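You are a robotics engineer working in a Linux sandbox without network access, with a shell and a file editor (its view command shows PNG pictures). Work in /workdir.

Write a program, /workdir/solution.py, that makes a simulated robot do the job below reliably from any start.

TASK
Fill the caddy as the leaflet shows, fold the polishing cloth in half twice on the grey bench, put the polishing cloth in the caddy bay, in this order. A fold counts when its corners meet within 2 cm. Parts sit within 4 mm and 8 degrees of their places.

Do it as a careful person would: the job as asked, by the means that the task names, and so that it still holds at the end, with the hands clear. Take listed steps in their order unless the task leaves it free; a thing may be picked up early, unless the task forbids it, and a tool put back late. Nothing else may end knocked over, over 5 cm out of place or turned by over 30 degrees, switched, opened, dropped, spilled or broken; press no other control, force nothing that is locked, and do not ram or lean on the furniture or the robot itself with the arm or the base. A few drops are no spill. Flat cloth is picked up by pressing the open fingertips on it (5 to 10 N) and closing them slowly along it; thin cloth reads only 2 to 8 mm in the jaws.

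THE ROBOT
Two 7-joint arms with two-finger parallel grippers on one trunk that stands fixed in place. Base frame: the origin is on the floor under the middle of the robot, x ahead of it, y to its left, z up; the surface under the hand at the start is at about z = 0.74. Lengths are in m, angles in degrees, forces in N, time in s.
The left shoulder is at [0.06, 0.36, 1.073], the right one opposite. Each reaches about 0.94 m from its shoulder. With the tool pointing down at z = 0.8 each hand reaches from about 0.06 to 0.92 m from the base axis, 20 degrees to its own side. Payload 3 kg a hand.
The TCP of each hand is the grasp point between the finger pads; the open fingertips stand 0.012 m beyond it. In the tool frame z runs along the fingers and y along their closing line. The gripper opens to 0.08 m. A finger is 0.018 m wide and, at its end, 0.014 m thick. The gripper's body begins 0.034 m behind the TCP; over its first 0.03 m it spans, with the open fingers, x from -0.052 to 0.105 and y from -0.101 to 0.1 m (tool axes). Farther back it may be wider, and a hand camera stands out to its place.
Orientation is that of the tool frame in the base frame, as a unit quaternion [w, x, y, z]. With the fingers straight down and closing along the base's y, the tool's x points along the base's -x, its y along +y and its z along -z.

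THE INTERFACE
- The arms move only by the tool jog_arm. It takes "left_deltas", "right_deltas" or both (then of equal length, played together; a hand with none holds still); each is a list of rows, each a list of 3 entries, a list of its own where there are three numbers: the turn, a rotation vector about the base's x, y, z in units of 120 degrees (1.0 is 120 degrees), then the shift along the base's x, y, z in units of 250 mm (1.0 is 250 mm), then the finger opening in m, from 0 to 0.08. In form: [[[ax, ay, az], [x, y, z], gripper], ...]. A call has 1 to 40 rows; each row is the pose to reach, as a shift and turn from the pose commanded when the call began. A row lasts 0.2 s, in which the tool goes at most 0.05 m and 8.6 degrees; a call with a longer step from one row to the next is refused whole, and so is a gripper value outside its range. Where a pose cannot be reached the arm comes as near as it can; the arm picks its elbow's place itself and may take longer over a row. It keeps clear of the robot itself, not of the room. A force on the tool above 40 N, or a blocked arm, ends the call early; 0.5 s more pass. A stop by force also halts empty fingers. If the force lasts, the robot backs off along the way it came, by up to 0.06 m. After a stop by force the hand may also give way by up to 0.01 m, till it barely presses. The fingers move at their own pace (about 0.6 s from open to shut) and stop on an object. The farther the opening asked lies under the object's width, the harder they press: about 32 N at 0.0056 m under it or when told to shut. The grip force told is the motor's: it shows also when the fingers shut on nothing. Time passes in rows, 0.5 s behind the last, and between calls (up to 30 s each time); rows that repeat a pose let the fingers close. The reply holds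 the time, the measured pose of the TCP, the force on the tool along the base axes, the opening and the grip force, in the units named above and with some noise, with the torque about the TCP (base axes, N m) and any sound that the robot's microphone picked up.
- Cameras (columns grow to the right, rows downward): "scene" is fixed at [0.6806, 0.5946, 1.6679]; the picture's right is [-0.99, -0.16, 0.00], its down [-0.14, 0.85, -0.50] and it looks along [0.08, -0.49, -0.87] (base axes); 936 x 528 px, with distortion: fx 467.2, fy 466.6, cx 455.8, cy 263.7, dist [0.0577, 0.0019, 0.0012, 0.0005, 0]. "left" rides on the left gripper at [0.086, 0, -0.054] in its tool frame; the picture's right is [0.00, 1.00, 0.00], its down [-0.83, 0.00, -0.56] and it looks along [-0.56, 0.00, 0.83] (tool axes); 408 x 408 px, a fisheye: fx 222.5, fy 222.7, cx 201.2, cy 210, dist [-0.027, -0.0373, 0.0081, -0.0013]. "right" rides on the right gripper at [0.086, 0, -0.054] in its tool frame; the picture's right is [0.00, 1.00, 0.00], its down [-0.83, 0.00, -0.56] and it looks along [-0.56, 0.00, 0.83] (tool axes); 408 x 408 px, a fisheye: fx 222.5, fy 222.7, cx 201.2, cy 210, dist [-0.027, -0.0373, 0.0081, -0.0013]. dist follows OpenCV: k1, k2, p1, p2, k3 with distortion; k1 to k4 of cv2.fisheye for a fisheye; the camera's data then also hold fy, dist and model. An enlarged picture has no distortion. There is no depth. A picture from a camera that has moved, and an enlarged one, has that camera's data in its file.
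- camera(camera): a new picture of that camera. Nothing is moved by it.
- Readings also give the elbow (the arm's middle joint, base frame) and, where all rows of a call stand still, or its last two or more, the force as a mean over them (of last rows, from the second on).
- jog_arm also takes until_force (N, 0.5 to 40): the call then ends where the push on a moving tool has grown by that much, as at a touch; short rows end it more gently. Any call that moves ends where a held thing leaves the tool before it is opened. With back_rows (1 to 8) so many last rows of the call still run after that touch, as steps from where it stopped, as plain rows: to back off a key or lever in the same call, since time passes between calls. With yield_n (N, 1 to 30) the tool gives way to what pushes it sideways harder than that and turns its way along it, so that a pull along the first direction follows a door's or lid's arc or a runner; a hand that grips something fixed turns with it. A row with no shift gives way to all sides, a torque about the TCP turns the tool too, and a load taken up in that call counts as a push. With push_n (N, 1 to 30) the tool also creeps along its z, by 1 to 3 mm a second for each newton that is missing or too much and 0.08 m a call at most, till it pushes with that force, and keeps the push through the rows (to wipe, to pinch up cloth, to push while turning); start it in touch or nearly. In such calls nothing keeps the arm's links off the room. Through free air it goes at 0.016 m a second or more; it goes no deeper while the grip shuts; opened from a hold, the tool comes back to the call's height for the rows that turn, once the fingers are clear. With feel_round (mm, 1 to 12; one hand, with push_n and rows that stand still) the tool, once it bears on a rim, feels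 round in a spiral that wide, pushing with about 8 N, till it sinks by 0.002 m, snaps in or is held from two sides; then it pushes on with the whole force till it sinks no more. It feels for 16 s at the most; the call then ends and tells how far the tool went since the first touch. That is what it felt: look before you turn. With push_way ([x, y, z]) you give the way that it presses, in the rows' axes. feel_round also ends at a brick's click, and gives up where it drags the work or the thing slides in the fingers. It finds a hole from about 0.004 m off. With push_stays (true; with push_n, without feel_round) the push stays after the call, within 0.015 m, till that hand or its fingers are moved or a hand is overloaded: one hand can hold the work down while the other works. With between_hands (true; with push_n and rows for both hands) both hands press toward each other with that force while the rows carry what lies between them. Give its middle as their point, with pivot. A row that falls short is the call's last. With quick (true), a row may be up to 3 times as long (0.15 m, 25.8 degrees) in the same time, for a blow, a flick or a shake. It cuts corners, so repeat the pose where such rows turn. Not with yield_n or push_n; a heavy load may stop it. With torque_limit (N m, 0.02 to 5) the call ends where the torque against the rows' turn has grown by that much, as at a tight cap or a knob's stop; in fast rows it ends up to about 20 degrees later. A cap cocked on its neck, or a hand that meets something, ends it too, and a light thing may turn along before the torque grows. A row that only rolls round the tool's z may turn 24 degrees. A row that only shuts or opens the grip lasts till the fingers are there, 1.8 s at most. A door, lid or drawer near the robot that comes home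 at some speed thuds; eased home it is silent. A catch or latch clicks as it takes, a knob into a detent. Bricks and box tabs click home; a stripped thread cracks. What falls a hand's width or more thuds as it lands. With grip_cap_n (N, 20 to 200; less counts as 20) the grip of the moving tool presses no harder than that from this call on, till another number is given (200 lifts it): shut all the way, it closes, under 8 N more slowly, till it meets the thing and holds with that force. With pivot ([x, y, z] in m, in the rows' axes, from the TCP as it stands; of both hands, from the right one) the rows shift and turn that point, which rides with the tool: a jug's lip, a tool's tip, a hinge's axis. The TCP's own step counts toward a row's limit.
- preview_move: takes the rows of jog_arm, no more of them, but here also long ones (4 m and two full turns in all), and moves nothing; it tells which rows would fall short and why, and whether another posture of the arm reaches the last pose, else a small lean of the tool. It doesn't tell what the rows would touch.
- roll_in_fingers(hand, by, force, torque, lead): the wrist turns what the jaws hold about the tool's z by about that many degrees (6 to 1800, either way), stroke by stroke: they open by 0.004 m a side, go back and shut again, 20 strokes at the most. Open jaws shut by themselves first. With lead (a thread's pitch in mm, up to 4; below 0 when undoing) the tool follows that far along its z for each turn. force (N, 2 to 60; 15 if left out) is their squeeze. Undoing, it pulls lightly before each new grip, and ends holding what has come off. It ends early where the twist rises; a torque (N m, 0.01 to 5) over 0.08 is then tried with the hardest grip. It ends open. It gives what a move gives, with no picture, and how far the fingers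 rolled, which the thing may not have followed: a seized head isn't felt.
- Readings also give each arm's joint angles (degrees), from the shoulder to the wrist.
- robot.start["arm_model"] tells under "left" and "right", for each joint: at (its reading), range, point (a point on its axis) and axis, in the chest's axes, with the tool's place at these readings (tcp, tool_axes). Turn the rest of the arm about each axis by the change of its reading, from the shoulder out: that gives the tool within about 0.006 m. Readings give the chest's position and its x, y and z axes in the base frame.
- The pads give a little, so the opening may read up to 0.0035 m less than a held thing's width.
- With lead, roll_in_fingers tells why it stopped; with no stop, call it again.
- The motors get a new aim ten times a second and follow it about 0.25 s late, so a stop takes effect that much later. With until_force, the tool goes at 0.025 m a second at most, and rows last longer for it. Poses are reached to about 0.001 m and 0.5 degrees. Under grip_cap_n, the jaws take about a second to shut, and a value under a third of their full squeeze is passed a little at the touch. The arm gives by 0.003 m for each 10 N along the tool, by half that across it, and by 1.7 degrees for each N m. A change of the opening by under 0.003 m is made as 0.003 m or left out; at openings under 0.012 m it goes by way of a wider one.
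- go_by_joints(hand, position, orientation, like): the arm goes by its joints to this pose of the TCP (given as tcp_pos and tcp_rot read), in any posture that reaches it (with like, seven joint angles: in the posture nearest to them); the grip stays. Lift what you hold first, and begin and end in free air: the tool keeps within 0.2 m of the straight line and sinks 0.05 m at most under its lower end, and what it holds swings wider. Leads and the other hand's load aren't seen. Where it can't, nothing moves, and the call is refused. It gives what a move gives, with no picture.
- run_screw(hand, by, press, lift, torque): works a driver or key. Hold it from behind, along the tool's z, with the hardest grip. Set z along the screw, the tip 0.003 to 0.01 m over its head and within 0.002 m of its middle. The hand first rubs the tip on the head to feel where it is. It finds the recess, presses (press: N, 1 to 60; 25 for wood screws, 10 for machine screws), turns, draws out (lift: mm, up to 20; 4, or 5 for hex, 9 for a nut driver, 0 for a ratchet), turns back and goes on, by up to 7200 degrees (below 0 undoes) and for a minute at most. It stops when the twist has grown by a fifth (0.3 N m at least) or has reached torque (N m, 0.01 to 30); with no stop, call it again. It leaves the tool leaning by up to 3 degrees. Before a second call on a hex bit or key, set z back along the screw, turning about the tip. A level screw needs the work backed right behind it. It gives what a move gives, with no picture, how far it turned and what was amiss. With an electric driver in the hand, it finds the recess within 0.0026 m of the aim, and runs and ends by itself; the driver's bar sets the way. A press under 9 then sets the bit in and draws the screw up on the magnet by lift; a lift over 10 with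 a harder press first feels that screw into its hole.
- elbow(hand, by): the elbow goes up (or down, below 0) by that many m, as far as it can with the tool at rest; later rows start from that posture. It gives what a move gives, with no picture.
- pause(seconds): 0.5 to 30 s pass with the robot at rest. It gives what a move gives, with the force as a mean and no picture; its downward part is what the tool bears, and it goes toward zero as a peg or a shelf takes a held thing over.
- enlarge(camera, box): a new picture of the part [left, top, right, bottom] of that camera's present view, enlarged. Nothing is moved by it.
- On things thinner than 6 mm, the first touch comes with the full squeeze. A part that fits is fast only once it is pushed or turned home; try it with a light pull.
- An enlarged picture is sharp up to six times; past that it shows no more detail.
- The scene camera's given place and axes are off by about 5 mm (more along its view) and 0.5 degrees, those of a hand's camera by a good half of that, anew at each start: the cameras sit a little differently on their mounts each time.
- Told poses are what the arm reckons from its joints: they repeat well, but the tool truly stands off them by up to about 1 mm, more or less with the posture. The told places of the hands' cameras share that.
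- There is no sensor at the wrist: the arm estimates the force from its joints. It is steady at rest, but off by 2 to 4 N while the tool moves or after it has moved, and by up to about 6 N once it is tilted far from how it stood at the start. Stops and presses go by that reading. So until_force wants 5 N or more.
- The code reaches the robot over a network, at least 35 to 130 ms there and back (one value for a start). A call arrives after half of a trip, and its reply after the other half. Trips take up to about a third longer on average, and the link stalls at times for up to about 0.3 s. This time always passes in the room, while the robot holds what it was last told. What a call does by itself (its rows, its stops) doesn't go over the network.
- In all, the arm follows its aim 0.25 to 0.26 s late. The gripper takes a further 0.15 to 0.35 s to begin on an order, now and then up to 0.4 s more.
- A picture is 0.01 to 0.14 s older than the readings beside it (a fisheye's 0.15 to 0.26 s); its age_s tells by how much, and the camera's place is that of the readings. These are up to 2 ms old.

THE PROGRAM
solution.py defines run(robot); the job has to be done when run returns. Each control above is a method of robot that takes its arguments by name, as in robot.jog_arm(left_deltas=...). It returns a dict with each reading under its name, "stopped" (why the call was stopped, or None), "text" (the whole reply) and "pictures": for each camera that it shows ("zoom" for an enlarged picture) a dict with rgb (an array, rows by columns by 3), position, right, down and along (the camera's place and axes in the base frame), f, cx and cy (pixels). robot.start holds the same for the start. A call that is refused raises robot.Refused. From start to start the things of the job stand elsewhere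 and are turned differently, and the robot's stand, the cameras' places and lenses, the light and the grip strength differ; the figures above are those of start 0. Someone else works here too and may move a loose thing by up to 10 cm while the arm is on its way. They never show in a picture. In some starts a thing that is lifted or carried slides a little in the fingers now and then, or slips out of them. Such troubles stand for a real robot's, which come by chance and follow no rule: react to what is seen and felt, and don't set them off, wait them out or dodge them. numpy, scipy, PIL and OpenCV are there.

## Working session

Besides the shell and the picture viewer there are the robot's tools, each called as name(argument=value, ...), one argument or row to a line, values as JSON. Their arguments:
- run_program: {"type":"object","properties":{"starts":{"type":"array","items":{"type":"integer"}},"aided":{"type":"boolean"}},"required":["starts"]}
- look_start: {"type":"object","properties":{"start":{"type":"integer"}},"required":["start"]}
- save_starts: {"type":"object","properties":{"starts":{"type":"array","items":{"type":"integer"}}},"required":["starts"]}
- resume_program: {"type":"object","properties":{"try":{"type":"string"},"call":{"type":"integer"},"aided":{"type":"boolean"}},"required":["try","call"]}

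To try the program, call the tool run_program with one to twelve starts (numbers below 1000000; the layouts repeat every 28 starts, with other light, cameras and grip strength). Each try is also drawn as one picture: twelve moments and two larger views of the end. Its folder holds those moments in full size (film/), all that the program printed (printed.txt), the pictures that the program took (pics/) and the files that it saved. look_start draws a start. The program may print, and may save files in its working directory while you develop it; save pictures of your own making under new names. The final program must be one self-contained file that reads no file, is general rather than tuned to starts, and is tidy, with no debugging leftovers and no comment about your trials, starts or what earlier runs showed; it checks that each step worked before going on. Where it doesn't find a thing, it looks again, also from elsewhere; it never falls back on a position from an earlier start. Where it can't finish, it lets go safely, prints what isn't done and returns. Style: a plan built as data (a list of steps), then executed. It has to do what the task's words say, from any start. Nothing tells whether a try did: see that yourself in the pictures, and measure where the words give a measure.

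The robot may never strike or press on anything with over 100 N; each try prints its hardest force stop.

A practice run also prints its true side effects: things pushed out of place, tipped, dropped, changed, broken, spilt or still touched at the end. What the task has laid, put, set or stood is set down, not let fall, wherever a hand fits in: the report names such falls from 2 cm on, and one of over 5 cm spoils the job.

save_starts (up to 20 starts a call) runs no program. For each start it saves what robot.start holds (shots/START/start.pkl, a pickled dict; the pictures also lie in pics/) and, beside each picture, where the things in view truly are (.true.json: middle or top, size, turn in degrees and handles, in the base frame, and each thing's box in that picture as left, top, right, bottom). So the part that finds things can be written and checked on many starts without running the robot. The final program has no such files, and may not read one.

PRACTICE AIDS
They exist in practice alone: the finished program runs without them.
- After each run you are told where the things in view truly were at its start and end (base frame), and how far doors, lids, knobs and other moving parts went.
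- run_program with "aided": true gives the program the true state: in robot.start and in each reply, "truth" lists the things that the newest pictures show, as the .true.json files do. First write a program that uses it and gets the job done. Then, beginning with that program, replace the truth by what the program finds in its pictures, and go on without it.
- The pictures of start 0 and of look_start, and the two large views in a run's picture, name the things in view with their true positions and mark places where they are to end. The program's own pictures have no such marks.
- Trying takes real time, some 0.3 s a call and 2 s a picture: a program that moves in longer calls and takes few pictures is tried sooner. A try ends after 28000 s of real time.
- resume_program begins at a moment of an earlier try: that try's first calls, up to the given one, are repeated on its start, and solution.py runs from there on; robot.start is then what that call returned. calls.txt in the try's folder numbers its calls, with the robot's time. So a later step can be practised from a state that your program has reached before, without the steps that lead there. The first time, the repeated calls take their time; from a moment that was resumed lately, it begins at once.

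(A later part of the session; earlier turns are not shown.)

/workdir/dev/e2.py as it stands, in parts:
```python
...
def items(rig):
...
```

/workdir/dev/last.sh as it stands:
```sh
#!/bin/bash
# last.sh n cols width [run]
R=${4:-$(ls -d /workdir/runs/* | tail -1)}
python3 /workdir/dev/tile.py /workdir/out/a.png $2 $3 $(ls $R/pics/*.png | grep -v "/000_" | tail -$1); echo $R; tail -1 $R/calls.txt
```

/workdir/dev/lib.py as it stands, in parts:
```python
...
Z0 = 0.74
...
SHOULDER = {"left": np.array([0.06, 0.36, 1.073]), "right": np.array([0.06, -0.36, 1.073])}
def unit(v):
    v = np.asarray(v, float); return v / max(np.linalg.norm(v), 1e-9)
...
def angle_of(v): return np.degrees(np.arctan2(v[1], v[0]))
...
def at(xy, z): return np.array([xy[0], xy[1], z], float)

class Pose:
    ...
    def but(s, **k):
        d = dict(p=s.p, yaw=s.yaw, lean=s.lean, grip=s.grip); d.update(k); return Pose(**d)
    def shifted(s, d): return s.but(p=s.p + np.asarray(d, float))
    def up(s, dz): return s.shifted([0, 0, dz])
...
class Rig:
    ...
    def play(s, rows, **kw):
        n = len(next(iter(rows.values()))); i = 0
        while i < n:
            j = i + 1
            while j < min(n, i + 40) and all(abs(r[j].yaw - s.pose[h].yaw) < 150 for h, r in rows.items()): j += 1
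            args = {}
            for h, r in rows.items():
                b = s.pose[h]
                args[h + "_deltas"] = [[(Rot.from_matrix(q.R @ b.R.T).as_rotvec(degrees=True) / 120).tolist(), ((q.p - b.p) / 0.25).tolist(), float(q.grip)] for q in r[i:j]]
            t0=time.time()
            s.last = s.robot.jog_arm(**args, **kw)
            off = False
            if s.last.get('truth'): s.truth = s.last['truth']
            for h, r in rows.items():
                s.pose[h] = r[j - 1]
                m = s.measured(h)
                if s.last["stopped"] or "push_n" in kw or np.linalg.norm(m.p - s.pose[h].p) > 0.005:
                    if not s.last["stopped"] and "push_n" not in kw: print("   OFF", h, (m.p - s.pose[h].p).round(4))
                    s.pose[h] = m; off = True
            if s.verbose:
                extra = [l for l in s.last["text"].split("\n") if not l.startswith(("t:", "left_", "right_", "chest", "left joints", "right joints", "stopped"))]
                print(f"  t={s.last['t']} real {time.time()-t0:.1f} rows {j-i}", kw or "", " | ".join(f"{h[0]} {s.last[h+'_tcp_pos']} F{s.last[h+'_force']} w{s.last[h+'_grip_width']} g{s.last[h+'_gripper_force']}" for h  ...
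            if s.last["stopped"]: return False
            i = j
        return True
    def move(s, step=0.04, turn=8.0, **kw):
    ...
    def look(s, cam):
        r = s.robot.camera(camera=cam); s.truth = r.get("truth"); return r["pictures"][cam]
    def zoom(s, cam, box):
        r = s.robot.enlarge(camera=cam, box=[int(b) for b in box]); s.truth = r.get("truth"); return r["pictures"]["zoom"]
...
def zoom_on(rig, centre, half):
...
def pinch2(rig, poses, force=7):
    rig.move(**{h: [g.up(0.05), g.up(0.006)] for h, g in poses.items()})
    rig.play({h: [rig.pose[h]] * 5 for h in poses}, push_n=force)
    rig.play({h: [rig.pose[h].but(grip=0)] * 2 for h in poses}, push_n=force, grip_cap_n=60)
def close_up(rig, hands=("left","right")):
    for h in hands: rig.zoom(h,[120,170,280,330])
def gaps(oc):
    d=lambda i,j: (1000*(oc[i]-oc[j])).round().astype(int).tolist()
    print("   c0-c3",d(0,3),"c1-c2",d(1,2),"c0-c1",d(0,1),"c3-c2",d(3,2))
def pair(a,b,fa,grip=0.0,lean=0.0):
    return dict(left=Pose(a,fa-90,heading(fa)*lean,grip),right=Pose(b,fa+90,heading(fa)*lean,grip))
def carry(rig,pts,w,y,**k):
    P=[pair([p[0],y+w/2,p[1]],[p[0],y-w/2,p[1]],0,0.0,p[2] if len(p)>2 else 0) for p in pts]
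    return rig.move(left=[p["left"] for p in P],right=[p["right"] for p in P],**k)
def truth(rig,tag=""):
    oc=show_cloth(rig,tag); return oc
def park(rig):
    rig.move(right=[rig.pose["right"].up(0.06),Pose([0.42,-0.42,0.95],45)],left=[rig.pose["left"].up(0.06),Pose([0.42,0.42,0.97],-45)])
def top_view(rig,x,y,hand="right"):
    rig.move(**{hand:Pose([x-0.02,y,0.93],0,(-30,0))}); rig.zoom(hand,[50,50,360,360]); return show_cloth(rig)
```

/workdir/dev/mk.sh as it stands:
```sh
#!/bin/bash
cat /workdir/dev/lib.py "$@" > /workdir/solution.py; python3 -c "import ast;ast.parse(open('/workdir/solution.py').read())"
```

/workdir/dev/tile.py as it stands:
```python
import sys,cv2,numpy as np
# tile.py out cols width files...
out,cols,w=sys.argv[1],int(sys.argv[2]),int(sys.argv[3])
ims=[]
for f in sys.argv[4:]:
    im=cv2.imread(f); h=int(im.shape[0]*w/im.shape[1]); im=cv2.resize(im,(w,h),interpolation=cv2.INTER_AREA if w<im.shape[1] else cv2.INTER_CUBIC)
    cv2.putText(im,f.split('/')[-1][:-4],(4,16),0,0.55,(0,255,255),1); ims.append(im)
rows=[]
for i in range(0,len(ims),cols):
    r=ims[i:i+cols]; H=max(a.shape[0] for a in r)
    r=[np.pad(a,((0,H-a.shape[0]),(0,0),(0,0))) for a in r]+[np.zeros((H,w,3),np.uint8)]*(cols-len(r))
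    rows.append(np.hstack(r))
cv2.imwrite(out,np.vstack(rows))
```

```bash
cd /workdir; sed -i 's/(s.last\["stopped"\] or "")\[:90\]/(s.last["stopped"] or "")[:200]/' dev/lib.py; cat > dev/e16.py <<'EOF'

def run(robot):
    rig = Rig(robot); rig.truth = robot.start["truth"]; front=0.338; y=-0.05
    oc=truth(rig)
    a,b=oc[0,:2],oc[1,:2]; e=unit(a-b); f=np.array([e[1],-e[0]]); fa=angle_of(f)
    P=pair(at(a-e*0.018+f*0.033,Z0+0.014),at(b+e*0.018+f*0.033,Z0+0.014),fa,0.042); w=np.linalg.norm(a-b)-0.036
    pinch2(rig,P); close_up(rig); truth(rig)
    if min(rig.last[h+"_grip_width"] for h in SHOULDER)<0.001: return
    rig.move(**{h:p.but(grip=0).up(0.04) for h,p in P.items()},step=0.02)
    carry(rig,[(front+0.2,1.0),(front+0.36,1.05)],w,y,step=0.03); close_up(rig); truth(rig)
    carry(rig,[(front+0.20,0.86),(front+0.09,0.785)],w,y,step=0.025); close_up(rig); truth(rig)
    carry(rig,[(front+0.10,0.758)],w,y,step=0.01)
    rig.play({h:[rig.pose[h]]*3 for h in SHOULDER},push_n=4); close_up(rig); truth(rig)
    rig.play({h:[rig.pose[h].shifted([-0.005*k,0,0]).but(grip=min(0.05,0.01*k)) for k in range(1,9)] for h in SHOULDER},push_n=4); close_up(rig); truth(rig)
    park(rig); top_view(rig,front+0.17,y)
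EOF
dev/mk.sh dev/e16.py
```

```text
(no output)
```

resume_program(
  try="runs/014_start17",
  call=104,
  aided=true,
)

```text
start 17: the program ran to its end; ended at 233 s after 22 calls; force stops 0; side effects: none; picture: runs/021_start17/film.png
truly, at the start (base frame, m): care caddy middle [0.539, 0.36, 0.752], turned -89.0 degrees; pocket spray middle [0.538, -0.225, 0.789], turned -90.0 degrees; swab tube middle [0.63, -0.202, 0.776], turned -96.0 degrees; dusting brush middle [0.442, -0.206, 0.781], turned -87.0 degrees; polishing cloth middle [0.541, 0.036, 0.755], its own corners [[0.573, 0.102, 0.746], [0.51, 0.059, 0.741], [0.499, -0.083, 0.741], [0.645, 0.063, 0.741]], 25% lying open; grey bench top [0.738, 0.125, 0.74], turned -90.0 degrees; caddy bay top [0.511, 0.359, 0.744], turned -89.0 degrees
truly, at the end (base frame, m): care caddy middle [0.537, 0.359, 0.752], turned -89.0 degrees; pocket spray middle [0.633, 0.427, 0.793], turned 57.0 degrees; swab tube middle [0.635, 0.356, 0.78], turned 35.0 degrees; dusting brush middle [0.636, 0.293, 0.785], turned 50.0 degrees; polishing cloth middle [0.519, -0.046, 0.741], its own corners [[0.376, 0.094, 0.741], [0.374, -0.195, 0.742], [0.663, -0.188, 0.741], [0.665, 0.102, 0.745]], 97% lying open; grey bench top [0.738, 0.125, 0.74], turned -90.0 degrees; caddy bay top [0.509, 0.359, 0.744], turned -89.0 degrees
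t=205.1 real 6.3 rows 18  l [0.4387, 0.066, 0.7602] F[0.4, -1.6, 0.4] w0.0415 g0.0 | r [0.4422, -0.182, 0.7605] F[0.6, 0.2, -0.2] w0.042 g0.1  
  t=206.6 real 6.0 rows 5 {'push_n': 7} l [0.4391, 0.066, 0.7537] F[0.6, 0.3, 5.4] w0.0415 g0.0 | r [0.4432, -0.182, 0.7538] F[-1.9, -0.7, 8.3] w0.042 g0.4  
  t=212.4 real 26.4 rows 2 {'push_n': 7, 'grip_cap_n': 60} l [0.4395, 0.0653, 0.7535] F[1.9, -2.3, 6.8] w0.0027 g6.2 | r [0.4433, -0.1818, 0.7538] F[0.0, -0.2, 8.4] w0.0025 g23.0  
 CLOTH [[426, 83, 741], [430, -201, 741], [629, -170, 741], [680, 112, 745]] top 0.76 open 0.83 sides [284. 201. 287. 256.] diag [324. 401.]
  t=213.7 real 5.1 rows 3  l [0.4372, 0.0664, 0.7897] F[2.3, -0.7, -1.3] w0.0027 g6.1 | r [0.4414, -0.1833, 0.7905] F[-0.4, 1.0, -0.5] w0.0025 g23.0  
  t=217.3 real 15.7 rows 14  l [0.6975, 0.0748, 1.0469] F[0.9, -1.3, -0.5] w0.0027 g6.4 | r [0.6976, -0.1743, 1.0466] F[-0.6, 0.5, -1.3] w0.0025 g22.9  
 CLOTH [[691, 93, 1020], [691, -193, 1022], [704, -185, 783], [702, 105, 784]] top 1.049 open 0.12 sides [286. 239. 290. 237.] diag [366. 382.]
  t=221.2 real 18.1 rows 16  l [0.4275, 0.0745, 0.7819] F[2.7, -0.7, -0.4] w0.0027 g6.4 | r [0.4275, -0.1748, 0.782] F[0.9, -0.1, -0.4] w0.0025 g23.4  
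 CLOTH [[424, 93, 754], [422, -193, 756], [675, -185, 741], [672, 107, 745]] top 0.783 open 0.86 sides [286. 254. 292. 249.] diag [375. 391.]
  t=222.7 real 5.7 rows 3  l [0.4377, 0.0749, 0.7544] F[2.3, -0.9, -1.1] w0.0027 g6.6 | r [0.4372, -0.1749, 0.7548] F[0.7, 1.2, -0.8] w0.0025 g22.7  
  t=223.8 real 5.2 rows 3 {'push_n': 4} l [0.4376, 0.0743, 0.7537] F[0.5, -0.4, 5.7] w0.0027 g6.4 | r [0.4373, -0.1745, 0.7538] F[1.1, 0.0, 4.1] w0.0025 g22.6  
 CLOTH [[423, 92, 741], [424, -193, 741], [678, -186, 741], [673, 107, 745]] top 0.761 open 0.87 sides [285. 254. 293. 250.] diag [377. 390.]
  t=226.7 real 10.5 rows 8 {'push_n': 4} l [0.3978, 0.0741, 0.7537] F[3.1, -1.8, 4.6] w0.0498 g0.0 | r [0.3981, -0.1748, 0.7541] F[1.5, -0.2, 4.7] w0.0495 g0.1  
 CLOTH [[374, 93, 741], [372, -193, 741], [663, -188, 741], [665, 102, 745]] top 0.75 open 0.97 sides [286. 291. 290. 291.] diag [403. 416.]
  t=229.9 real 6.1 rows 12  l [0.4194, 0.4206, 0.9685] F[1.7, -2.5, -0.2] w0.0795 g0.1 | r [0.4187, -0.4204, 0.9481] F[0.6, -1.2, -0.3] w0.08 g0.1  
  t=233.3 real 4.5 rows 10  r [0.487, -0.0511, 0.9279] F[0.3, -0.2, -1.2] w0.08 g0.1  
 CLOTH [[376, 94, 741], [374, -195, 742], [663, -188, 741], [665, 102, 745]] top 0.747 open 0.97 sides [289. 289. 290. 289.] diag [402. 416.]
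```

```bash
cd /workdir; dev/last.sh 11 4 400
```

```text
/workdir/runs/021_start17
126 233.3 s enlarge
```

View /workdir/out/a.png

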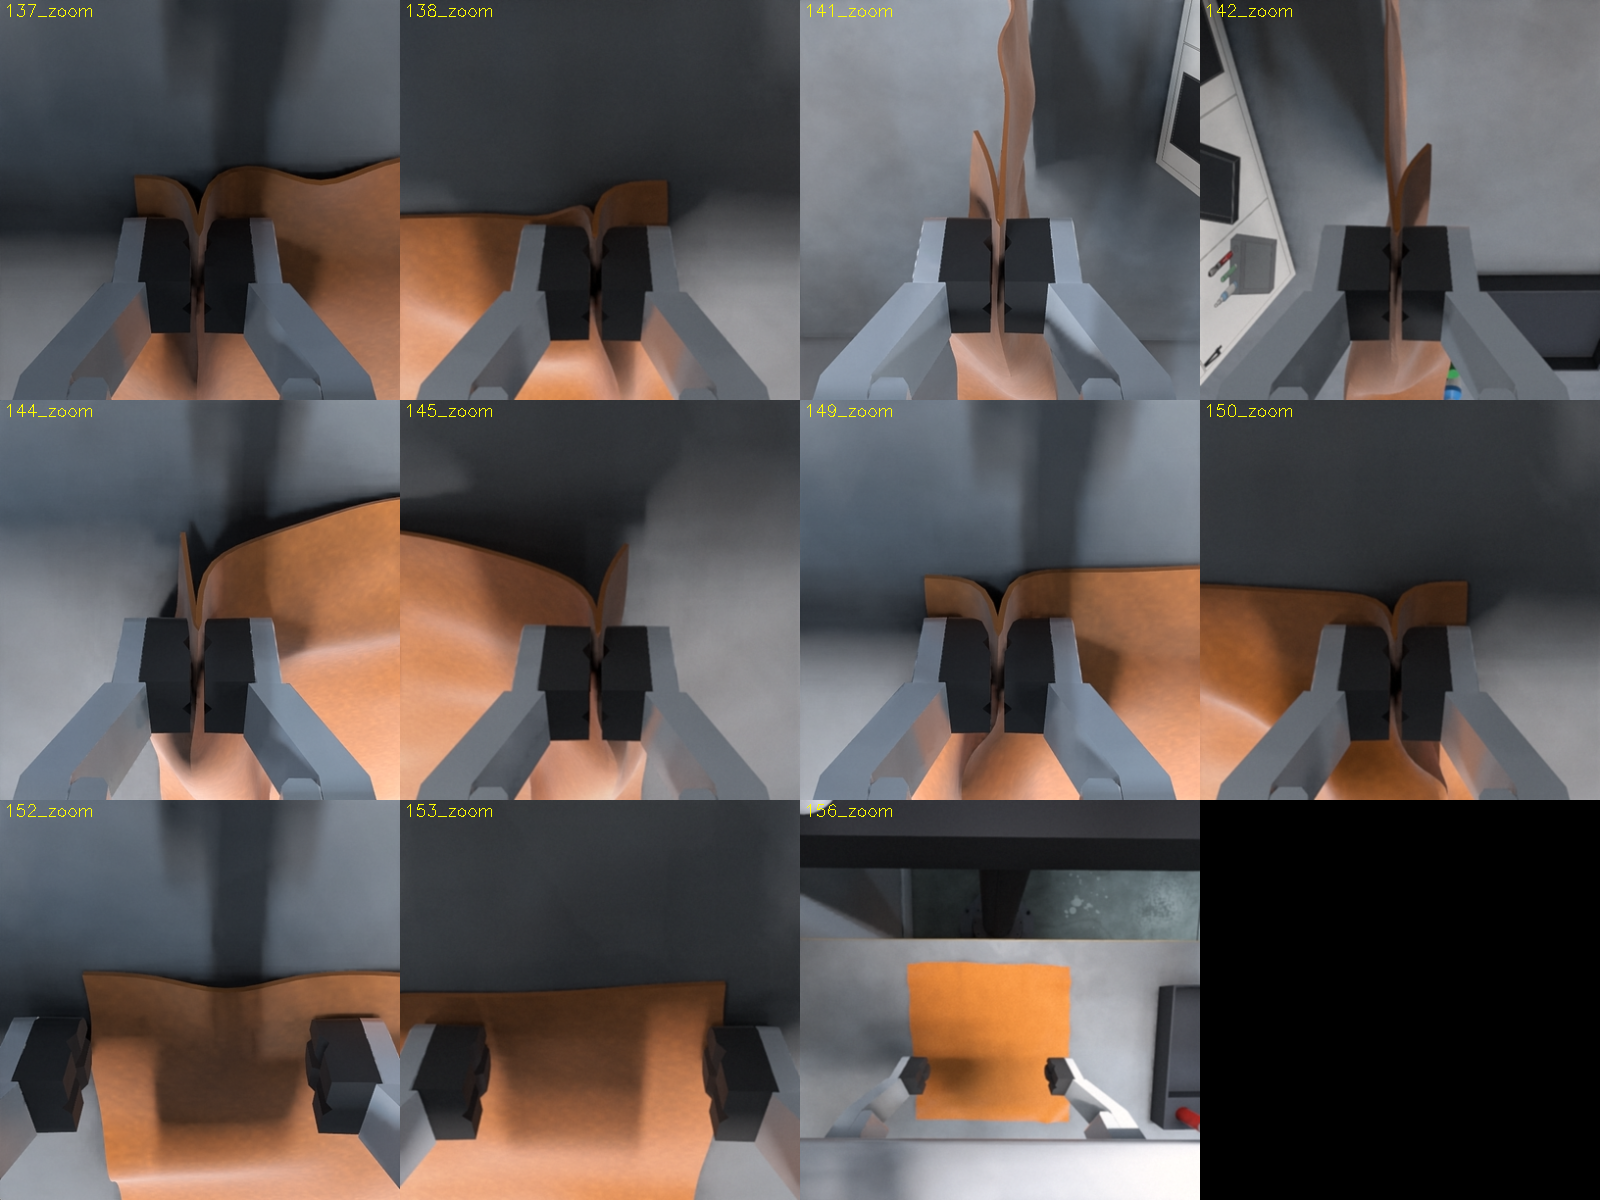

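```bash
cd /workdir; cat > dev/e17.py <<'EOF'

def run(robot):
    rig = Rig(robot); rig.truth = robot.start["truth"]; front=0.338; y=-0.05
    oc=truth(rig); rig.move(right=Pose([0.45,-0.3,0.9],45))
    a,b=(oc[0,:2]+oc[3,:2])/2,(oc[1,:2]+oc[2,:2])/2; e=unit(a-b); f=np.array([e[1],-e[0]]); fa=angle_of(f)
    P=pair(at(a-e*0.02,Z0+0.014),at(b+e*0.02,Z0+0.014),fa,0.044); w=np.linalg.norm(a-b)-0.04
    pinch2(rig,P); close_up(rig); truth(rig)
    if min(rig.last[h+"_grip_width"] for h in SHOULDER)<0.001: return
    rig.move(**{h:p.but(grip=0).up(0.04) for h,p in P.items()},step=0.02)
    carry(rig,[(front+0.19,0.90)],w,y,step=0.02); close_up(rig); gaps(truth(rig))
    carry(rig,[(front+0.19,0.885),(front+0.11,0.80),(front+0.06,0.762)],w,y,step=0.02); close_up(rig); gaps(truth(rig))
    rig.move(**{h:rig.pose[h].but(grip=0.03) for h in SHOULDER}); close_up(rig); gaps(truth(rig))
    park(rig); oc=top_view(rig,front+0.10,y); gaps(oc)
    rig.move(right=Pose([0.42,-0.42,0.95],45))
    m=(oc[0,:2]+oc[3,:2]+oc[1,:2]+oc[2,:2])/4; e=unit(oc[0,:2]+oc[3,:2]-oc[1,:2]-oc[2,:2]); f=np.array([e[1],-e[0]]); fa=angle_of(f)
    L=Pose(at(m-f*0.072,Z0+0.015),fa,grip=0.05)
    pinch2(rig,dict(left=L)); close_up(rig,["left"]); gaps(truth(rig))
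    L=L.but(grip=0)
    rig.move(left=L.up(0.15),step=0.02); zoom_on(rig,[0.45,-0.05,0.83],[0.1,0.1,0.1]); rig.look("left"); gaps(truth(rig))
    rig.move(left=[L.up(0.13),L.shifted(at(e*0.08,0.045)),L.shifted(at(e*0.13,0.01))],step=0.02); rig.look("left"); gaps(truth(rig))
    rig.move(left=rig.pose["left"].but(grip=0.03)); park(rig); gaps(top_view(rig,front+0.10,y+0.06));  zoom_on(rig,[0.45,0.02,0.74],[0.1,0.1,0.01])
EOF
dev/mk.sh dev/e17.py
```

```text
(no output)
```

resume_program(
  try="runs/021_start17",
  call=126,
  aided=true,
)

```text
start 17: the program ran to its end; ended at 287 s after 35 calls; force stops 0; side effects: none; picture: runs/022_start17/film.png
truly, at the start (base frame, m): care caddy middle [0.539, 0.36, 0.752], turned -89.0 degrees; pocket spray middle [0.538, -0.225, 0.789], turned -90.0 degrees; swab tube middle [0.63, -0.202, 0.776], turned -96.0 degrees; dusting brush middle [0.442, -0.206, 0.781], turned -87.0 degrees; polishing cloth middle [0.541, 0.036, 0.755], its own corners [[0.573, 0.102, 0.746], [0.51, 0.059, 0.741], [0.499, -0.083, 0.741], [0.645, 0.063, 0.741]], 25% lying open; grey bench top [0.738, 0.125, 0.74], turned -90.0 degrees; caddy bay top [0.511, 0.359, 0.744], turned -89.0 degrees
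truly, at the end (base frame, m): care caddy middle [0.537, 0.359, 0.752], turned -89.0 degrees; pocket spray middle [0.633, 0.427, 0.793], turned 57.0 degrees; swab tube middle [0.635, 0.356, 0.78], turned 35.0 degrees; dusting brush middle [0.636, 0.293, 0.785], turned 50.0 degrees; polishing cloth middle [0.438, 0.025, 0.75], its own corners [[0.488, -0.029, 0.741], [0.461, -0.074, 0.741], [0.518, -0.058, 0.741], [0.496, -0.011, 0.742]], 28% lying open; grey bench top [0.738, 0.125, 0.74], turned -90.0 degrees; caddy bay top [0.509, 0.359, 0.744], turned -89.0 degrees
.0 | r [0.3975, -0.1755, 0.7586] F[0.4, 0.4, -1.1] w0.0305 g0.1  
 CLOTH [[505, 96, 741], [504, -200, 741], [526, -195, 741], [525, 101, 741]] top 0.769 open 0.52 sides [296.  23. 296.  21.] diag [292. 302.]
   c0-c3 [-20, -5, 0] c1-c2 [-22, -5, 0] c0-c1 [1, 296, 0] c3-c2 [-1, 296, 0]
  t=255.8 real 5.6 rows 12  l [0.4192, 0.4215, 0.9661] F[0.9, -2.4, -0.2] w0.08 g0.1 | r [0.4192, -0.4211, 0.9461] F[-0.4, -0.6, -1.6] w0.08 g0.0  
  t=259.1 real 2.8 rows 10  r [0.4175, -0.0515, 0.9273] F[0.4, 0.2, -0.6] w0.08 g0.0  
 CLOTH [[505, 96, 741], [504, -200, 741], [526, -195, 741], [525, 101, 741]] top 0.77 open 0.52 sides [296.  23. 296.  21.] diag [292. 302.]
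   c0-c3 [-20, -5, 0] c1-c2 [-22, -5, 0] c0-c1 [1, 296, 0] c3-c2 [-1, 296, 0]
  t=262.5 real 2.3 rows 10  r [0.4197, -0.4202, 0.9468] F[-0.4, 0.2, -1.9] w0.08 g0.1  
  t=266.0 real 2.4 rows 15  l [0.4427, -0.0489, 0.7573] F[3.8, -1.1, -0.4] w0.05 g0.1  
  t=267.6 real 3.4 rows 5 {'push_n': 7} l [0.4433, -0.0489, 0.7538] F[0.0, -0.6, 7.3] w0.05 g0.0  
  t=273.4 real 12.9 rows 2 {'push_n': 7, 'grip_cap_n': 60} l [0.4436, -0.0488, 0.7541] F[2.0, -1.2, 7.2] w0.005 g4.0  
 CLOTH [[497, 81, 741], [505, -186, 741], [527, -179, 741], [514, 84, 741]] top 0.77 open 0.43 sides [267.  23. 263.  17.] diag [262. 270.]
   c0-c3 [-17, -3, 0] c1-c2 [-22, -7, 0] c0-c1 [-8, 267, 0] c3-c2 [-13, 263, 0]
  t=276.4 real 9.1 rows 8  l [0.4418, -0.0493, 0.9037] F[1.0, -1.5, -0.5] w0.0022 g23.2  
 CLOTH [[473, -30, 743], [457, -78, 741], [496, -47, 748], [486, -25, 753]] top 0.908 open 0.09 sides [51. 50. 25. 17.] diag [29. 62.]
   c0-c3 [-13, -5, -10] c1-c2 [-39, -31, -7] c0-c1 [16, 48, 2] c3-c2 [-10, 22, 5]
  t=279.4 real 13.1 rows 11  l [0.4414, 0.0806, 0.7637] F[1.4, -2.0, 0.1] w0.0022 g22.9  
 CLOTH [[488, -29, 741], [461, -73, 741], [519, -56, 741], [496, -11, 742]] top 0.772 open 0.28 sides [52. 60. 51. 20.] diag [41. 71.]
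   c0-c3 [-8, -18, -1] c1-c2 [-58, -17, 0] c0-c1 [27, 44, 0] c3-c2 [-23, 45, 1]
  t=280.6 real 4.1 rows 1  l [0.441, 0.0809, 0.7634] F[1.6, -0.6, 0.8] w0.0302 g0.1  
  t=284.4 real 6.7 rows 12  l [0.4196, 0.4198, 0.9689] F[1.1, -2.2, -0.4] w0.0798 g0.0 | r [0.4189, -0.4216, 0.9466] F[1.5, 1.0, -1.9] w0.08 g0.1  
  t=287.2 real 3.9 rows 11  r [0.4169, 0.009, 0.9258] F[1.8, 0.0, -0.9] w0.08 g0.1  
 CLOTH [[488, -29, 741], [461, -74, 741], [518, -58, 741], [496, -11, 742]] top 0.772 open 0.28 sides [52. 59. 52. 20.] diag [42. 72.]
   c0-c3 [-8, -18, -1] c1-c2 [-57, -16, 0] c0-c1 [27, 45, 0] c3-c2 [-22, 47, 1]
```

```bash
cd /workdir; dev/last.sh 16 4 400; grep -A1 CLOTH runs/022*/printed.txt | grep -v real
```

```text
/workdir/runs/022_start17
161 287.4 s enlarge
 CLOTH [[376, 94, 741], [374, -195, 742], [663, -188, 741], [665, 102, 745]] top 0.747 open 0.97 sides [289. 289. 290. 289.] diag [402. 416.]
--
 CLOTH [[396, 100, 741], [393, -196, 743], [648, -191, 741], [646, 104, 745]] top 0.763 open 0.87 sides [296. 255. 295. 250.] diag [385. 392.]
--
 CLOTH [[528, 95, 752], [526, -198, 752], [529, -195, 751], [535, 98, 752]] top 0.898 open 0.08 sides [293.   4. 293.   8.] diag [290. 296.]
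   c0-c3 [-7, -3, 0] c1-c2 [-3, -3, 1] c0-c1 [2, 293, 0] c3-c2 [6, 293, 1]
--
 CLOTH [[505, 96, 741], [504, -200, 741], [526, -195, 741], [525, 101, 741]] top 0.766 open 0.5 sides [296.  23. 296.  21.] diag [292. 302.]
   c0-c3 [-20, -5, 0] c1-c2 [-22, -5, 0] c0-c1 [1, 296, 0] c3-c2 [-1, 296, 0]
--
 CLOTH [[505, 96, 741], [504, -200, 741], [526, -195, 741], [525, 101, 741]] top 0.769 open 0.52 sides [296.  23. 296.  21.] diag [292. 302.]
   c0-c3 [-20, -5, 0] c1-c2 [-22, -5, 0] c0-c1 [1, 296, 0] c3-c2 [-1, 296, 0]
--
 CLOTH [[505, 96, 741], [504, -200, 741], [526, -195, 741], [525, 101, 741]] top 0.77 open 0.52 sides [296.  23. 296.  21.] diag [292. 302.]
   c0-c3 [-20, -5, 0] c1-c2 [-22, -5, 0] c0-c1 [1, 296, 0] c3-c2 [-1, 296, 0]
--
 CLOTH [[497, 81, 741], [505, -186, 741], [527, -179, 741], [514, 84, 741]] top 0.77 open 0.43 sides [267.  23. 263.  17.] diag [262. 270.]
   c0-c3 [-17, -3, 0] c1-c2 [-22, -7, 0] c0-c1 [-8, 267, 0] c3-c2 [-13, 263, 0]
--
 CLOTH [[473, -30, 743], [457, -78, 741], [496, -47, 748], [486, -25, 753]] top 0.908 open 0.09 sides [51. 50. 25. 17.] diag [29. 62.]
   c0-c3 [-13, -5, -10] c1-c2 [-39, -31, -7] c0-c1 [16, 48, 2] c3-c2 [-10, 22, 5]
--
 CLOTH [[488, -29, 741], [461, -73, 741], [519, -56, 741], [496, -11, 742]] top 0.772 open 0.28 sides [52. 60. 51. 20.] diag [41. 71.]
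   c0-c3 [-8, -18, -1] c1-c2 [-58, -17, 0] c0-c1 [27, 44, 0] c3-c2 [-23, 45, 1]
--
 CLOTH [[488, -29, 741], [461, -74, 741], [518, -58, 741], [496, -11, 742]] top 0.772 open 0.28 sides [52. 59. 52. 20.] diag [42. 72.]
   c0-c3 [-8, -18, -1] c1-c2 [-57, -16, 0] c0-c1 [27, 45, 0] c3-c2 [-22, 47, 1]
```

View /workdir/out/a.png

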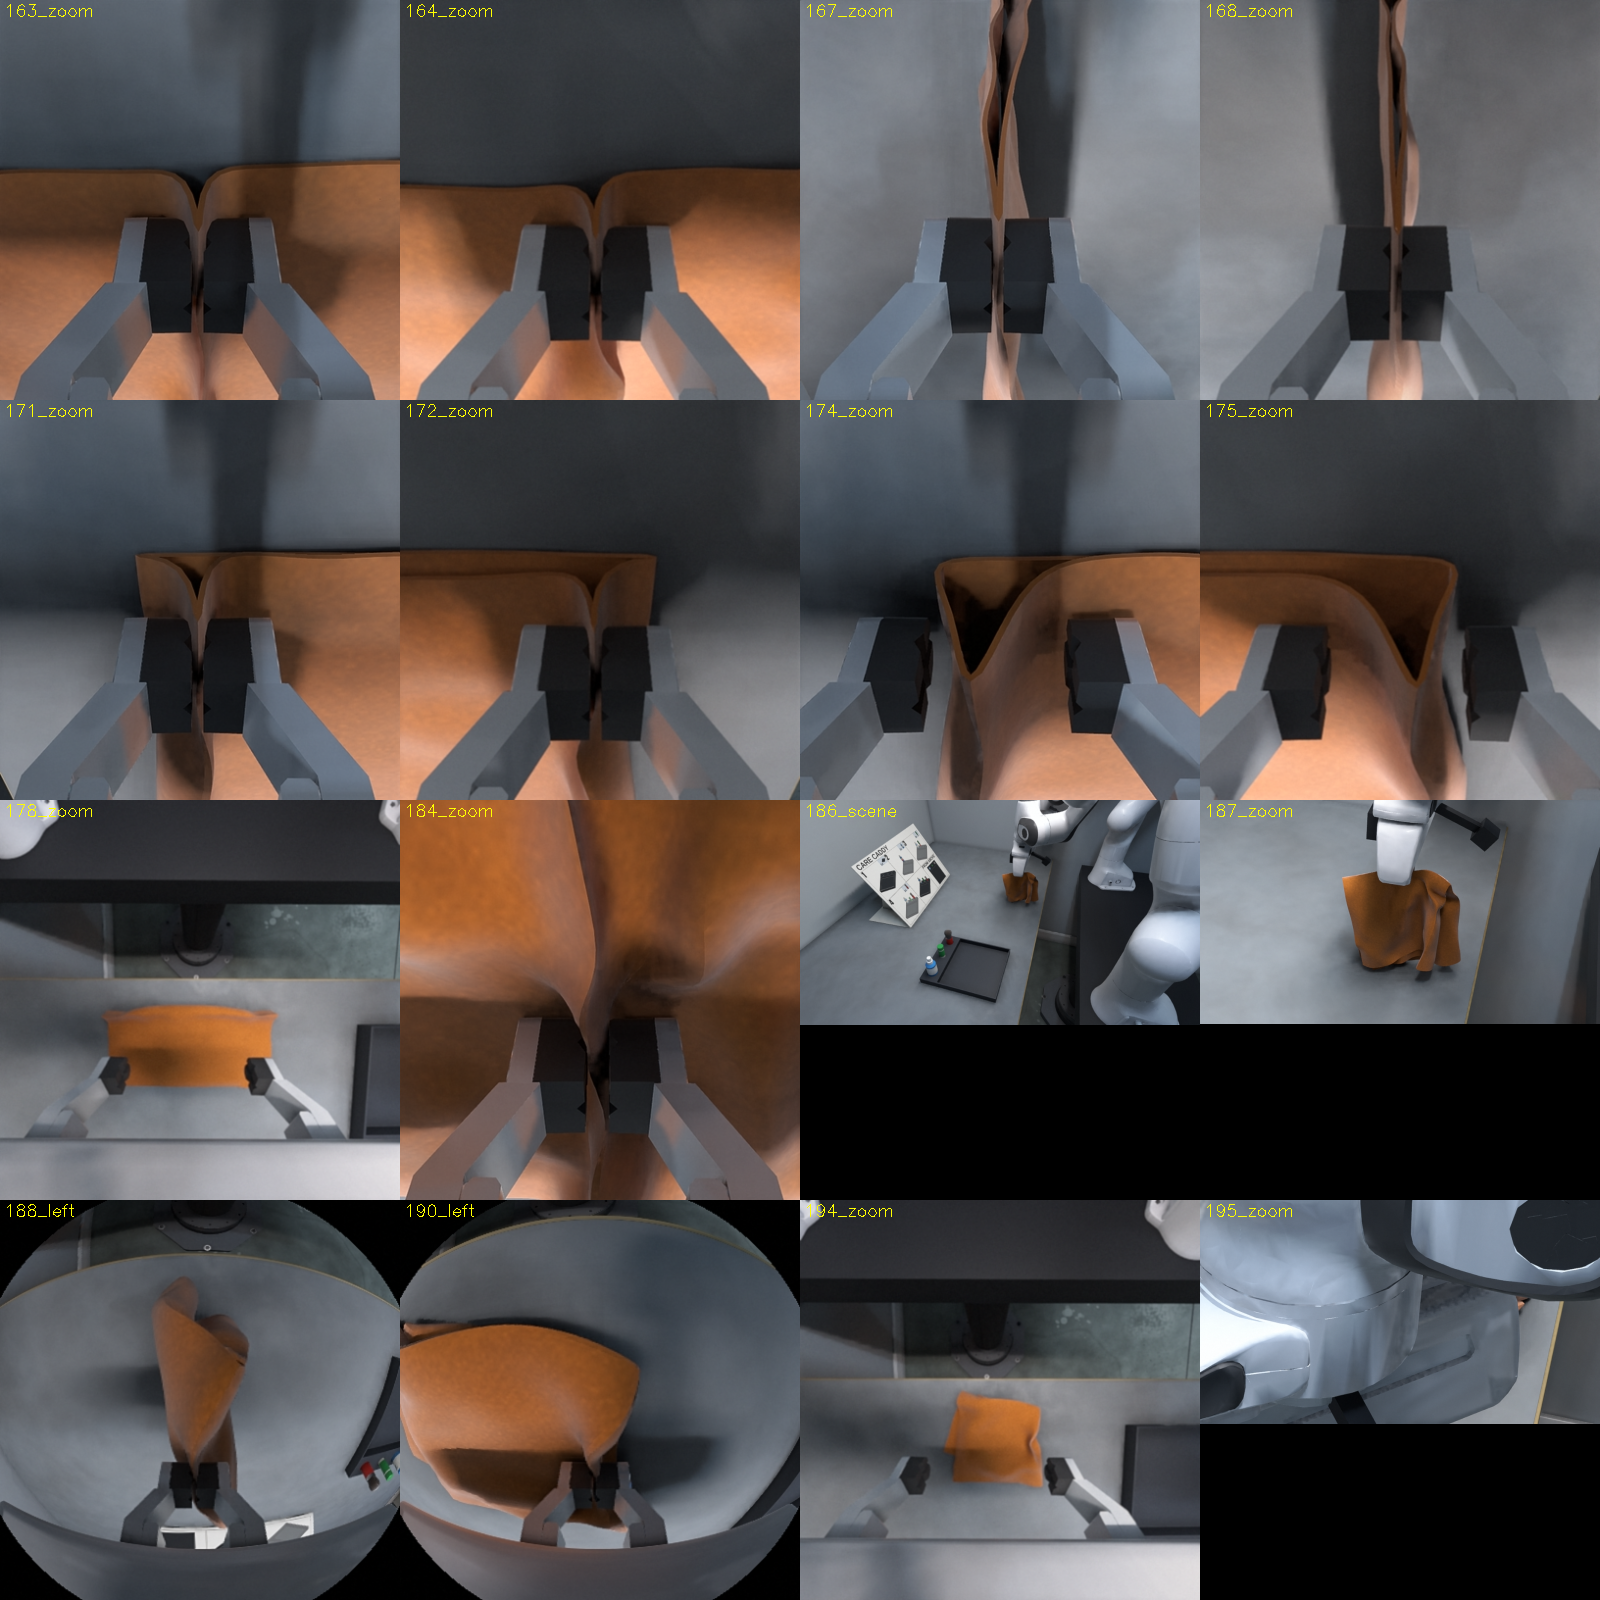

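```bash
cd /workdir; sed -n 126,145p runs/022_start17/calls.txt; cat > dev/e18.py <<'EOF'

def run(robot):
    rig = Rig(robot); rig.truth = robot.start["truth"]; front=0.338; y=-0.05
    w=np.linalg.norm(rig.pose["left"].p-rig.pose["right"].p); print(w, rig.pose)
    carry(rig,[(front-0.03,0.90),(front-0.03,0.785)],w,y,step=0.03); gaps(truth(rig))
    carry(rig,[(front+0.0,0.77),(front+0.07,0.765)],w,y,step=0.02); close_up(rig,["left"]); gaps(truth(rig))
    carry(rig,[(front+0.16,0.765)],w,y,step=0.02); close_up(rig,["left"]); gaps(truth(rig))
    carry(rig,[(front+0.19,0.772,-25)],w,y,step=0.02); close_up(rig); gaps(truth(rig))
    rig.move(**{h:rig.pose[h].but(grip=0.012) for h in SHOULDER}); close_up(rig,["left"]); gaps(truth(rig))
    rig.move(**{h:rig.pose[h].shifted([0.025,0,0.008]) for h in SHOULDER},step=0.01); close_up(rig); gaps(truth(rig))
    park(rig); oc=top_view(rig,front+0.10,y); gaps(oc); rig.move(right=Pose([0.42,-0.42,0.95],45)); zoom_on(rig,[front+0.11,y,0.74],[0.1,0.17,0.01])
EOF
dev/mk.sh dev/e18.py
```

```text
126 233.3 s enlarge
127 236.7 s jog_arm
128 239.7 s jog_arm
129 241.2 s jog_arm
130 244.4 s jog_arm
131 244.5 s enlarge
132 244.6 s enlarge
133 246.5 s jog_arm
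134 248.2 s jog_arm
135 248.3 s enlarge
136 248.4 s enlarge
137 251.2 s jog_arm
138 251.2 s enlarge
139 251.3 s enlarge
140 252.5 s jog_arm
141 252.6 s enlarge
142 252.6 s enlarge
143 255.8 s jog_arm
144 259.1 s jog_arm
145 259.1 s enlarge
```

resume_program(
  try="runs/022_start17",
  call=134,
  aided=true,
)

```text
start 17: the program ran to its end; ended at 269 s after 19 calls; force stops 0; side effects: none; picture: runs/023_start17/film.png
truly, at the start (base frame, m): care caddy middle [0.539, 0.36, 0.752], turned -89.0 degrees; pocket spray middle [0.538, -0.225, 0.789], turned -90.0 degrees; swab tube middle [0.63, -0.202, 0.776], turned -96.0 degrees; dusting brush middle [0.442, -0.206, 0.781], turned -87.0 degrees; polishing cloth middle [0.541, 0.036, 0.755], its own corners [[0.573, 0.102, 0.746], [0.51, 0.059, 0.741], [0.499, -0.083, 0.741], [0.645, 0.063, 0.741]], 25% lying open; grey bench top [0.738, 0.125, 0.74], turned -90.0 degrees; caddy bay top [0.511, 0.359, 0.744], turned -89.0 degrees
truly, at the end (base frame, m): care caddy middle [0.537, 0.359, 0.752], turned -89.0 degrees; pocket spray middle [0.633, 0.427, 0.793], turned 57.0 degrees; swab tube middle [0.635, 0.356, 0.78], turned 35.0 degrees; dusting brush middle [0.636, 0.293, 0.785], turned 50.0 degrees; polishing cloth middle [0.464, -0.049, 0.742], its own corners [[0.397, 0.096, 0.744], [0.395, -0.198, 0.743], [0.397, -0.196, 0.741], [0.399, 0.099, 0.741]], 52% lying open; grey bench top [0.738, 0.125, 0.74], turned -90.0 degrees; caddy bay top [0.509, 0.359, 0.744], turned -89.0 degrees
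en 0.08 sides [292.   8. 293.  10.] diag [290. 296.]
   c0-c3 [-9, -3, -1] c1-c2 [-8, -2, 2] c0-c1 [11, 292, -3] c3-c2 [12, 293, 0]
  t=253.5 real 6.4 rows 6  l [0.4084, 0.0763, 0.7654] F[-0.7, -1.1, -0.7] w0.0025 g23.0 | r [0.4072, -0.1749, 0.7659] F[0.2, -0.8, -1.4] w0.0025 g23.3  
 CLOTH [[315, 95, 699], [306, -199, 703], [310, -198, 701], [322, 96, 698]] top 0.767 open 0.37 sides [294.   5. 294.   7.] diag [293. 295.]
   c0-c3 [-7, -1, 1] c1-c2 [-4, -1, 2] c0-c1 [9, 294, -4] c3-c2 [12, 294, -3]
  t=255.2 real 5.7 rows 5  l [0.4985, 0.0765, 0.7652] F[0.2, -0.9, -0.4] w0.0025 g22.9 | r [0.4972, -0.1749, 0.7655] F[0.7, -0.6, -1.2] w0.0025 g23.7  
 CLOTH [[373, 95, 744], [374, -200, 743], [376, -199, 741], [374, 98, 741]] top 0.767 open 0.48 sides [295.   3. 297.   4.] diag [294. 298.]
   c0-c3 [-1, -3, 3] c1-c2 [-2, -1, 2] c0-c1 [-1, 295, 1] c3-c2 [-2, 297, 0]
  t=257.4 real 6.9 rows 4  l [0.5276, 0.0758, 0.772] F[1.9, -0.8, -0.4] w0.0025 g22.9 | r [0.5277, -0.1751, 0.7721] F[0.7, 1.2, -2.0] w0.0025 g22.8  
 CLOTH [[397, 96, 744], [395, -198, 743], [397, -196, 741], [399, 99, 741]] top 0.774 open 0.5 sides [294.   3. 295.   5.] diag [292. 297.]
   c0-c3 [-2, -3, 3] c1-c2 [-2, -2, 2] c0-c1 [2, 294, 1] c3-c2 [2, 295, 0]
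  t=258.5 real 3.3 rows 1  l [0.5277, 0.0758, 0.7718] F[3.7, 0.4, -0.3] w0.0125 g0.0 | r [0.5278, -0.1751, 0.7721] F[0.7, 1.1, -1.9] w0.0125 g0.0  
 CLOTH [[397, 96, 744], [395, -198, 743], [397, -196, 741], [399, 99, 741]] top 0.77 open 0.51 sides [294.   3. 295.   5.] diag [292. 297.]
   c0-c3 [-2, -3, 3] c1-c2 [-2, -2, 2] c0-c1 [2, 294, 1] c3-c2 [2, 295, 0]
  t=259.7 real 3.2 rows 3  l [0.5527, 0.0759, 0.7802] F[1.9, -0.4, -0.4] w0.0125 g0.0 | r [0.5522, -0.1751, 0.7805] F[0.6, -1.2, -0.5] w0.0125 g0.0  
 CLOTH [[397, 96, 744], [395, -198, 743], [397, -196, 741], [399, 99, 741]] top 0.751 open 0.52 sides [294.   3. 295.   5.] diag [292. 297.]
   c0-c3 [-2, -3, 3] c1-c2 [-2, -2, 2] c0-c1 [2, 294, 1] c3-c2 [2, 295, 0]
  t=262.9 real 3.9 rows 12  l [0.4194, 0.4201, 0.9704] F[2.0, -2.4, 1.1] w0.08 g0.0 | r [0.4199, -0.4197, 0.9502] F[0.6, 0.6, -1.9] w0.08 g0.1  
  t=265.7 real 2.7 rows 10  r [0.4176, -0.0496, 0.9297] F[1.4, 0.7, -1.2] w0.08 g0.0  
 CLOTH [[397, 96, 744], [395, -198, 743], [397, -196, 741], [399, 99, 741]] top 0.751 open 0.52 sides [294.   3. 295.   5.] diag [292. 297.]
   c0-c3 [-2, -3, 3] c1-c2 [-2, -2, 2] c0-c1 [2, 294, 1] c3-c2 [2, 295, 0]
  t=268.3 real 3.5 rows 10  r [0.42, -0.4198, 0.951] F[0.2, 0.7, -1.4] w0.08 g0.0
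```

```bash
cd /workdir; dev/last.sh 10 4 400; grep  "c0-c3" runs/023*/printed.txt
```

```text
/workdir/runs/023_start17
153 268.5 s enlarge
   c0-c3 [-9, -3, -1] c1-c2 [-8, -2, 2] c0-c1 [11, 292, -3] c3-c2 [12, 293, 0]
   c0-c3 [-7, -1, 1] c1-c2 [-4, -1, 2] c0-c1 [9, 294, -4] c3-c2 [12, 294, -3]
   c0-c3 [-1, -3, 3] c1-c2 [-2, -1, 2] c0-c1 [-1, 295, 1] c3-c2 [-2, 297, 0]
   c0-c3 [-2, -3, 3] c1-c2 [-2, -2, 2] c0-c1 [2, 294, 1] c3-c2 [2, 295, 0]
   c0-c3 [-2, -3, 3] c1-c2 [-2, -2, 2] c0-c1 [2, 294, 1] c3-c2 [2, 295, 0]
   c0-c3 [-2, -3, 3] c1-c2 [-2, -2, 2] c0-c1 [2, 294, 1] c3-c2 [2, 295, 0]
   c0-c3 [-2, -3, 3] c1-c2 [-2, -2, 2] c0-c1 [2, 294, 1] c3-c2 [2, 295, 0]
```

View /workdir/out/a.png

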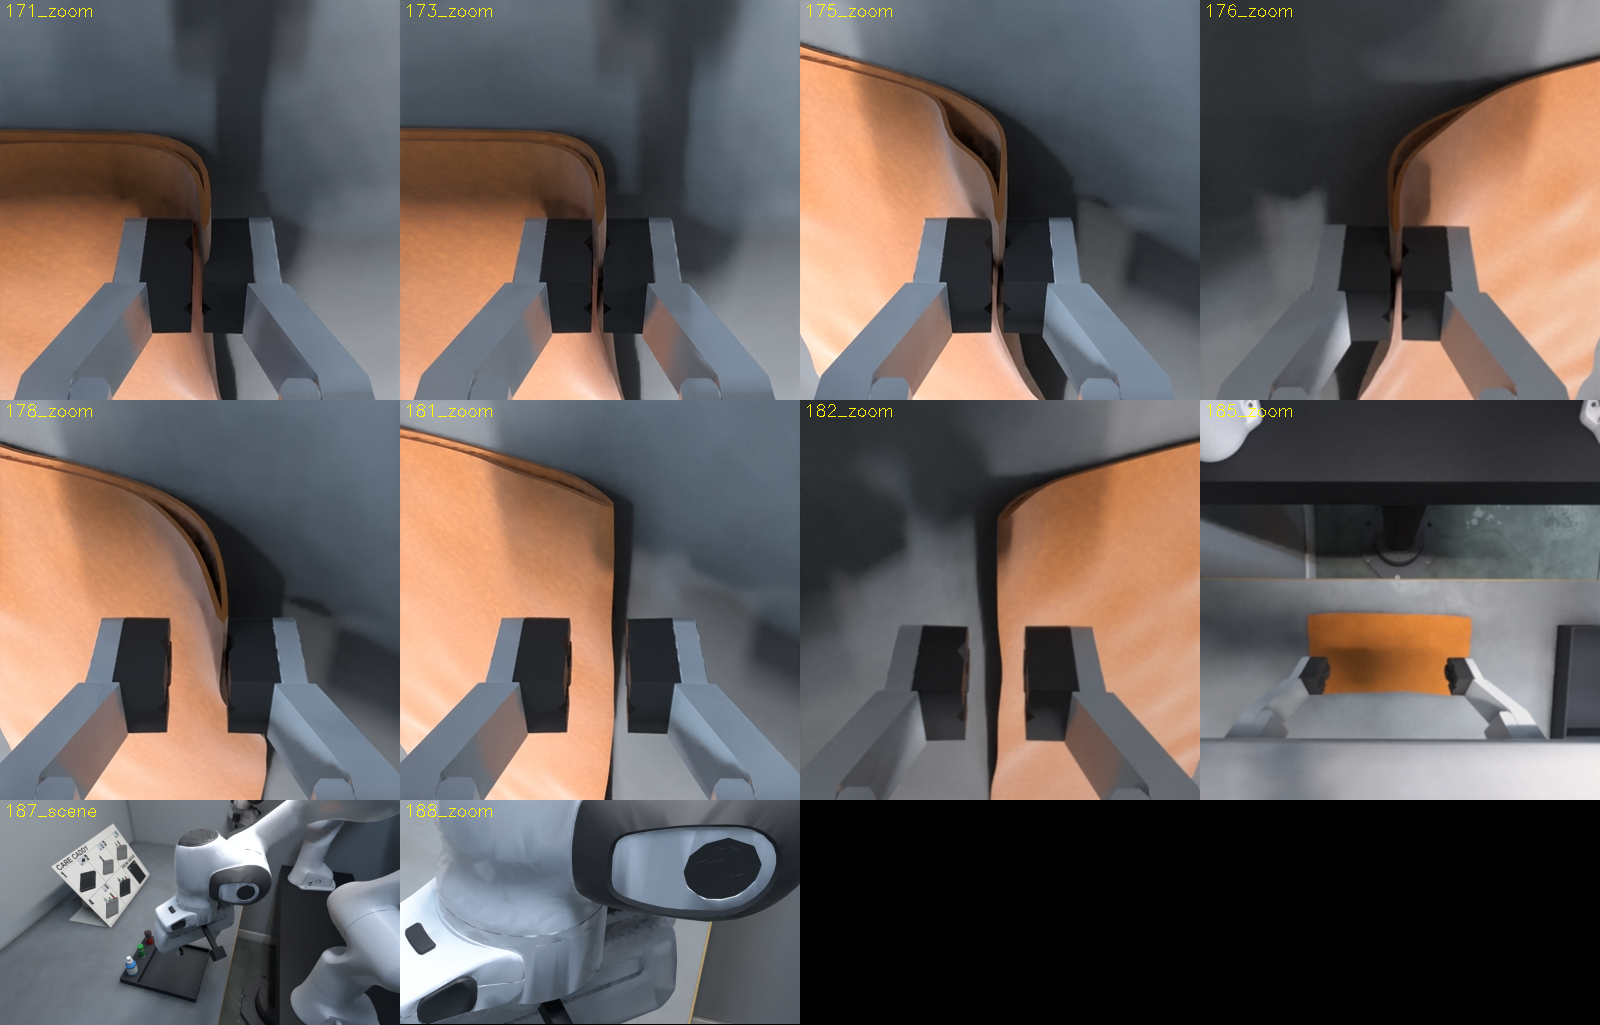

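```bash
cd /workdir; cat >> dev/lib.py <<'EOF'
def pinch3(rig, poses, force=7, rate=0.008):
    rig.move(**{h: [g.up(0.05), g.up(0.004)] for h, g in poses.items()})
    rig.play({h: [rig.pose[h]] * 5 for h in poses}, push_n=force, grip_cap_n=200)
    o=max(g.grip for g in poses.values()); n=int(np.ceil(o/rate))
    rig.play({h: [rig.pose[h].but(grip=g.grip*(1-(i+1)/n)) for i in range(n)]+[rig.pose[h].but(grip=0)]*3 for h,g in poses.items()}, push_n=force)
def park(rig):
    rig.move(right=[rig.pose["right"].up(0.06),Pose([0.42,-0.42,0.95],45)],left=[rig.pose["left"].up(0.06),Pose([0.35,0.3,1.0],-45)])
def spread(oc):
    print("   WORST", round(1000*max(np.linalg.norm(oc[i]-oc[j]) for i in range(4) for j in range(4))))
EOF
cat > dev/e19.py <<'EOF'

def run(robot):
    rig = Rig(robot); rig.truth = robot.start["truth"]; front=0.338; y=-0.05
    oc=truth(rig)
    m=oc[:,:2].mean(0); e=unit(oc[0,:2]+oc[3,:2]-oc[1,:2]-oc[2,:2]); f=np.array([e[1],-e[0]]); fa=angle_of(f)
    L=Pose(at(m+f*0.068,Z0+0.015),fa,grip=0.05)
    pinch3(rig,dict(left=L)); close_up(rig,["left"]); gaps(truth(rig))
    L=L.but(grip=0)
    rig.move(left=L.up(0.15),step=0.02); zoom_on(rig,[0.47,-0.05,0.83],[0.1,0.1,0.1]); rig.look("left"); gaps(truth(rig))
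    def P(x,z,l=0): return Pose([x,y,z],-90,(l,0),0)
    rig.move(left=[P(front-0.03,0.90),P(front-0.03,0.785)],step=0.03); rig.look("left"); gaps(truth(rig))
    rig.move(left=[P(front,0.77),P(front+0.07,0.766),P(front+0.16,0.766),P(front+0.19,0.772,-25)],step=0.02); rig.look("left"); gaps(truth(rig))
    rig.move(left=rig.pose["left"].but(grip=0.014)); rig.move(left=rig.pose["left"].shifted([0.025,0,0.008]),step=0.01)
    rig.move(left=[rig.pose["left"].up(0.05),Pose([front+0.1,y,0.87],0,(-30,0))]); rig.zoom("left",[70,50,330,310]); oc=truth(rig); gaps(oc); spread(oc)
    park(rig); zoom_on(rig,[front+0.11,y,0.74],[0.1,0.1,0.01])
EOF
dev/mk.sh dev/e19.py
```

```text
(no output)
```

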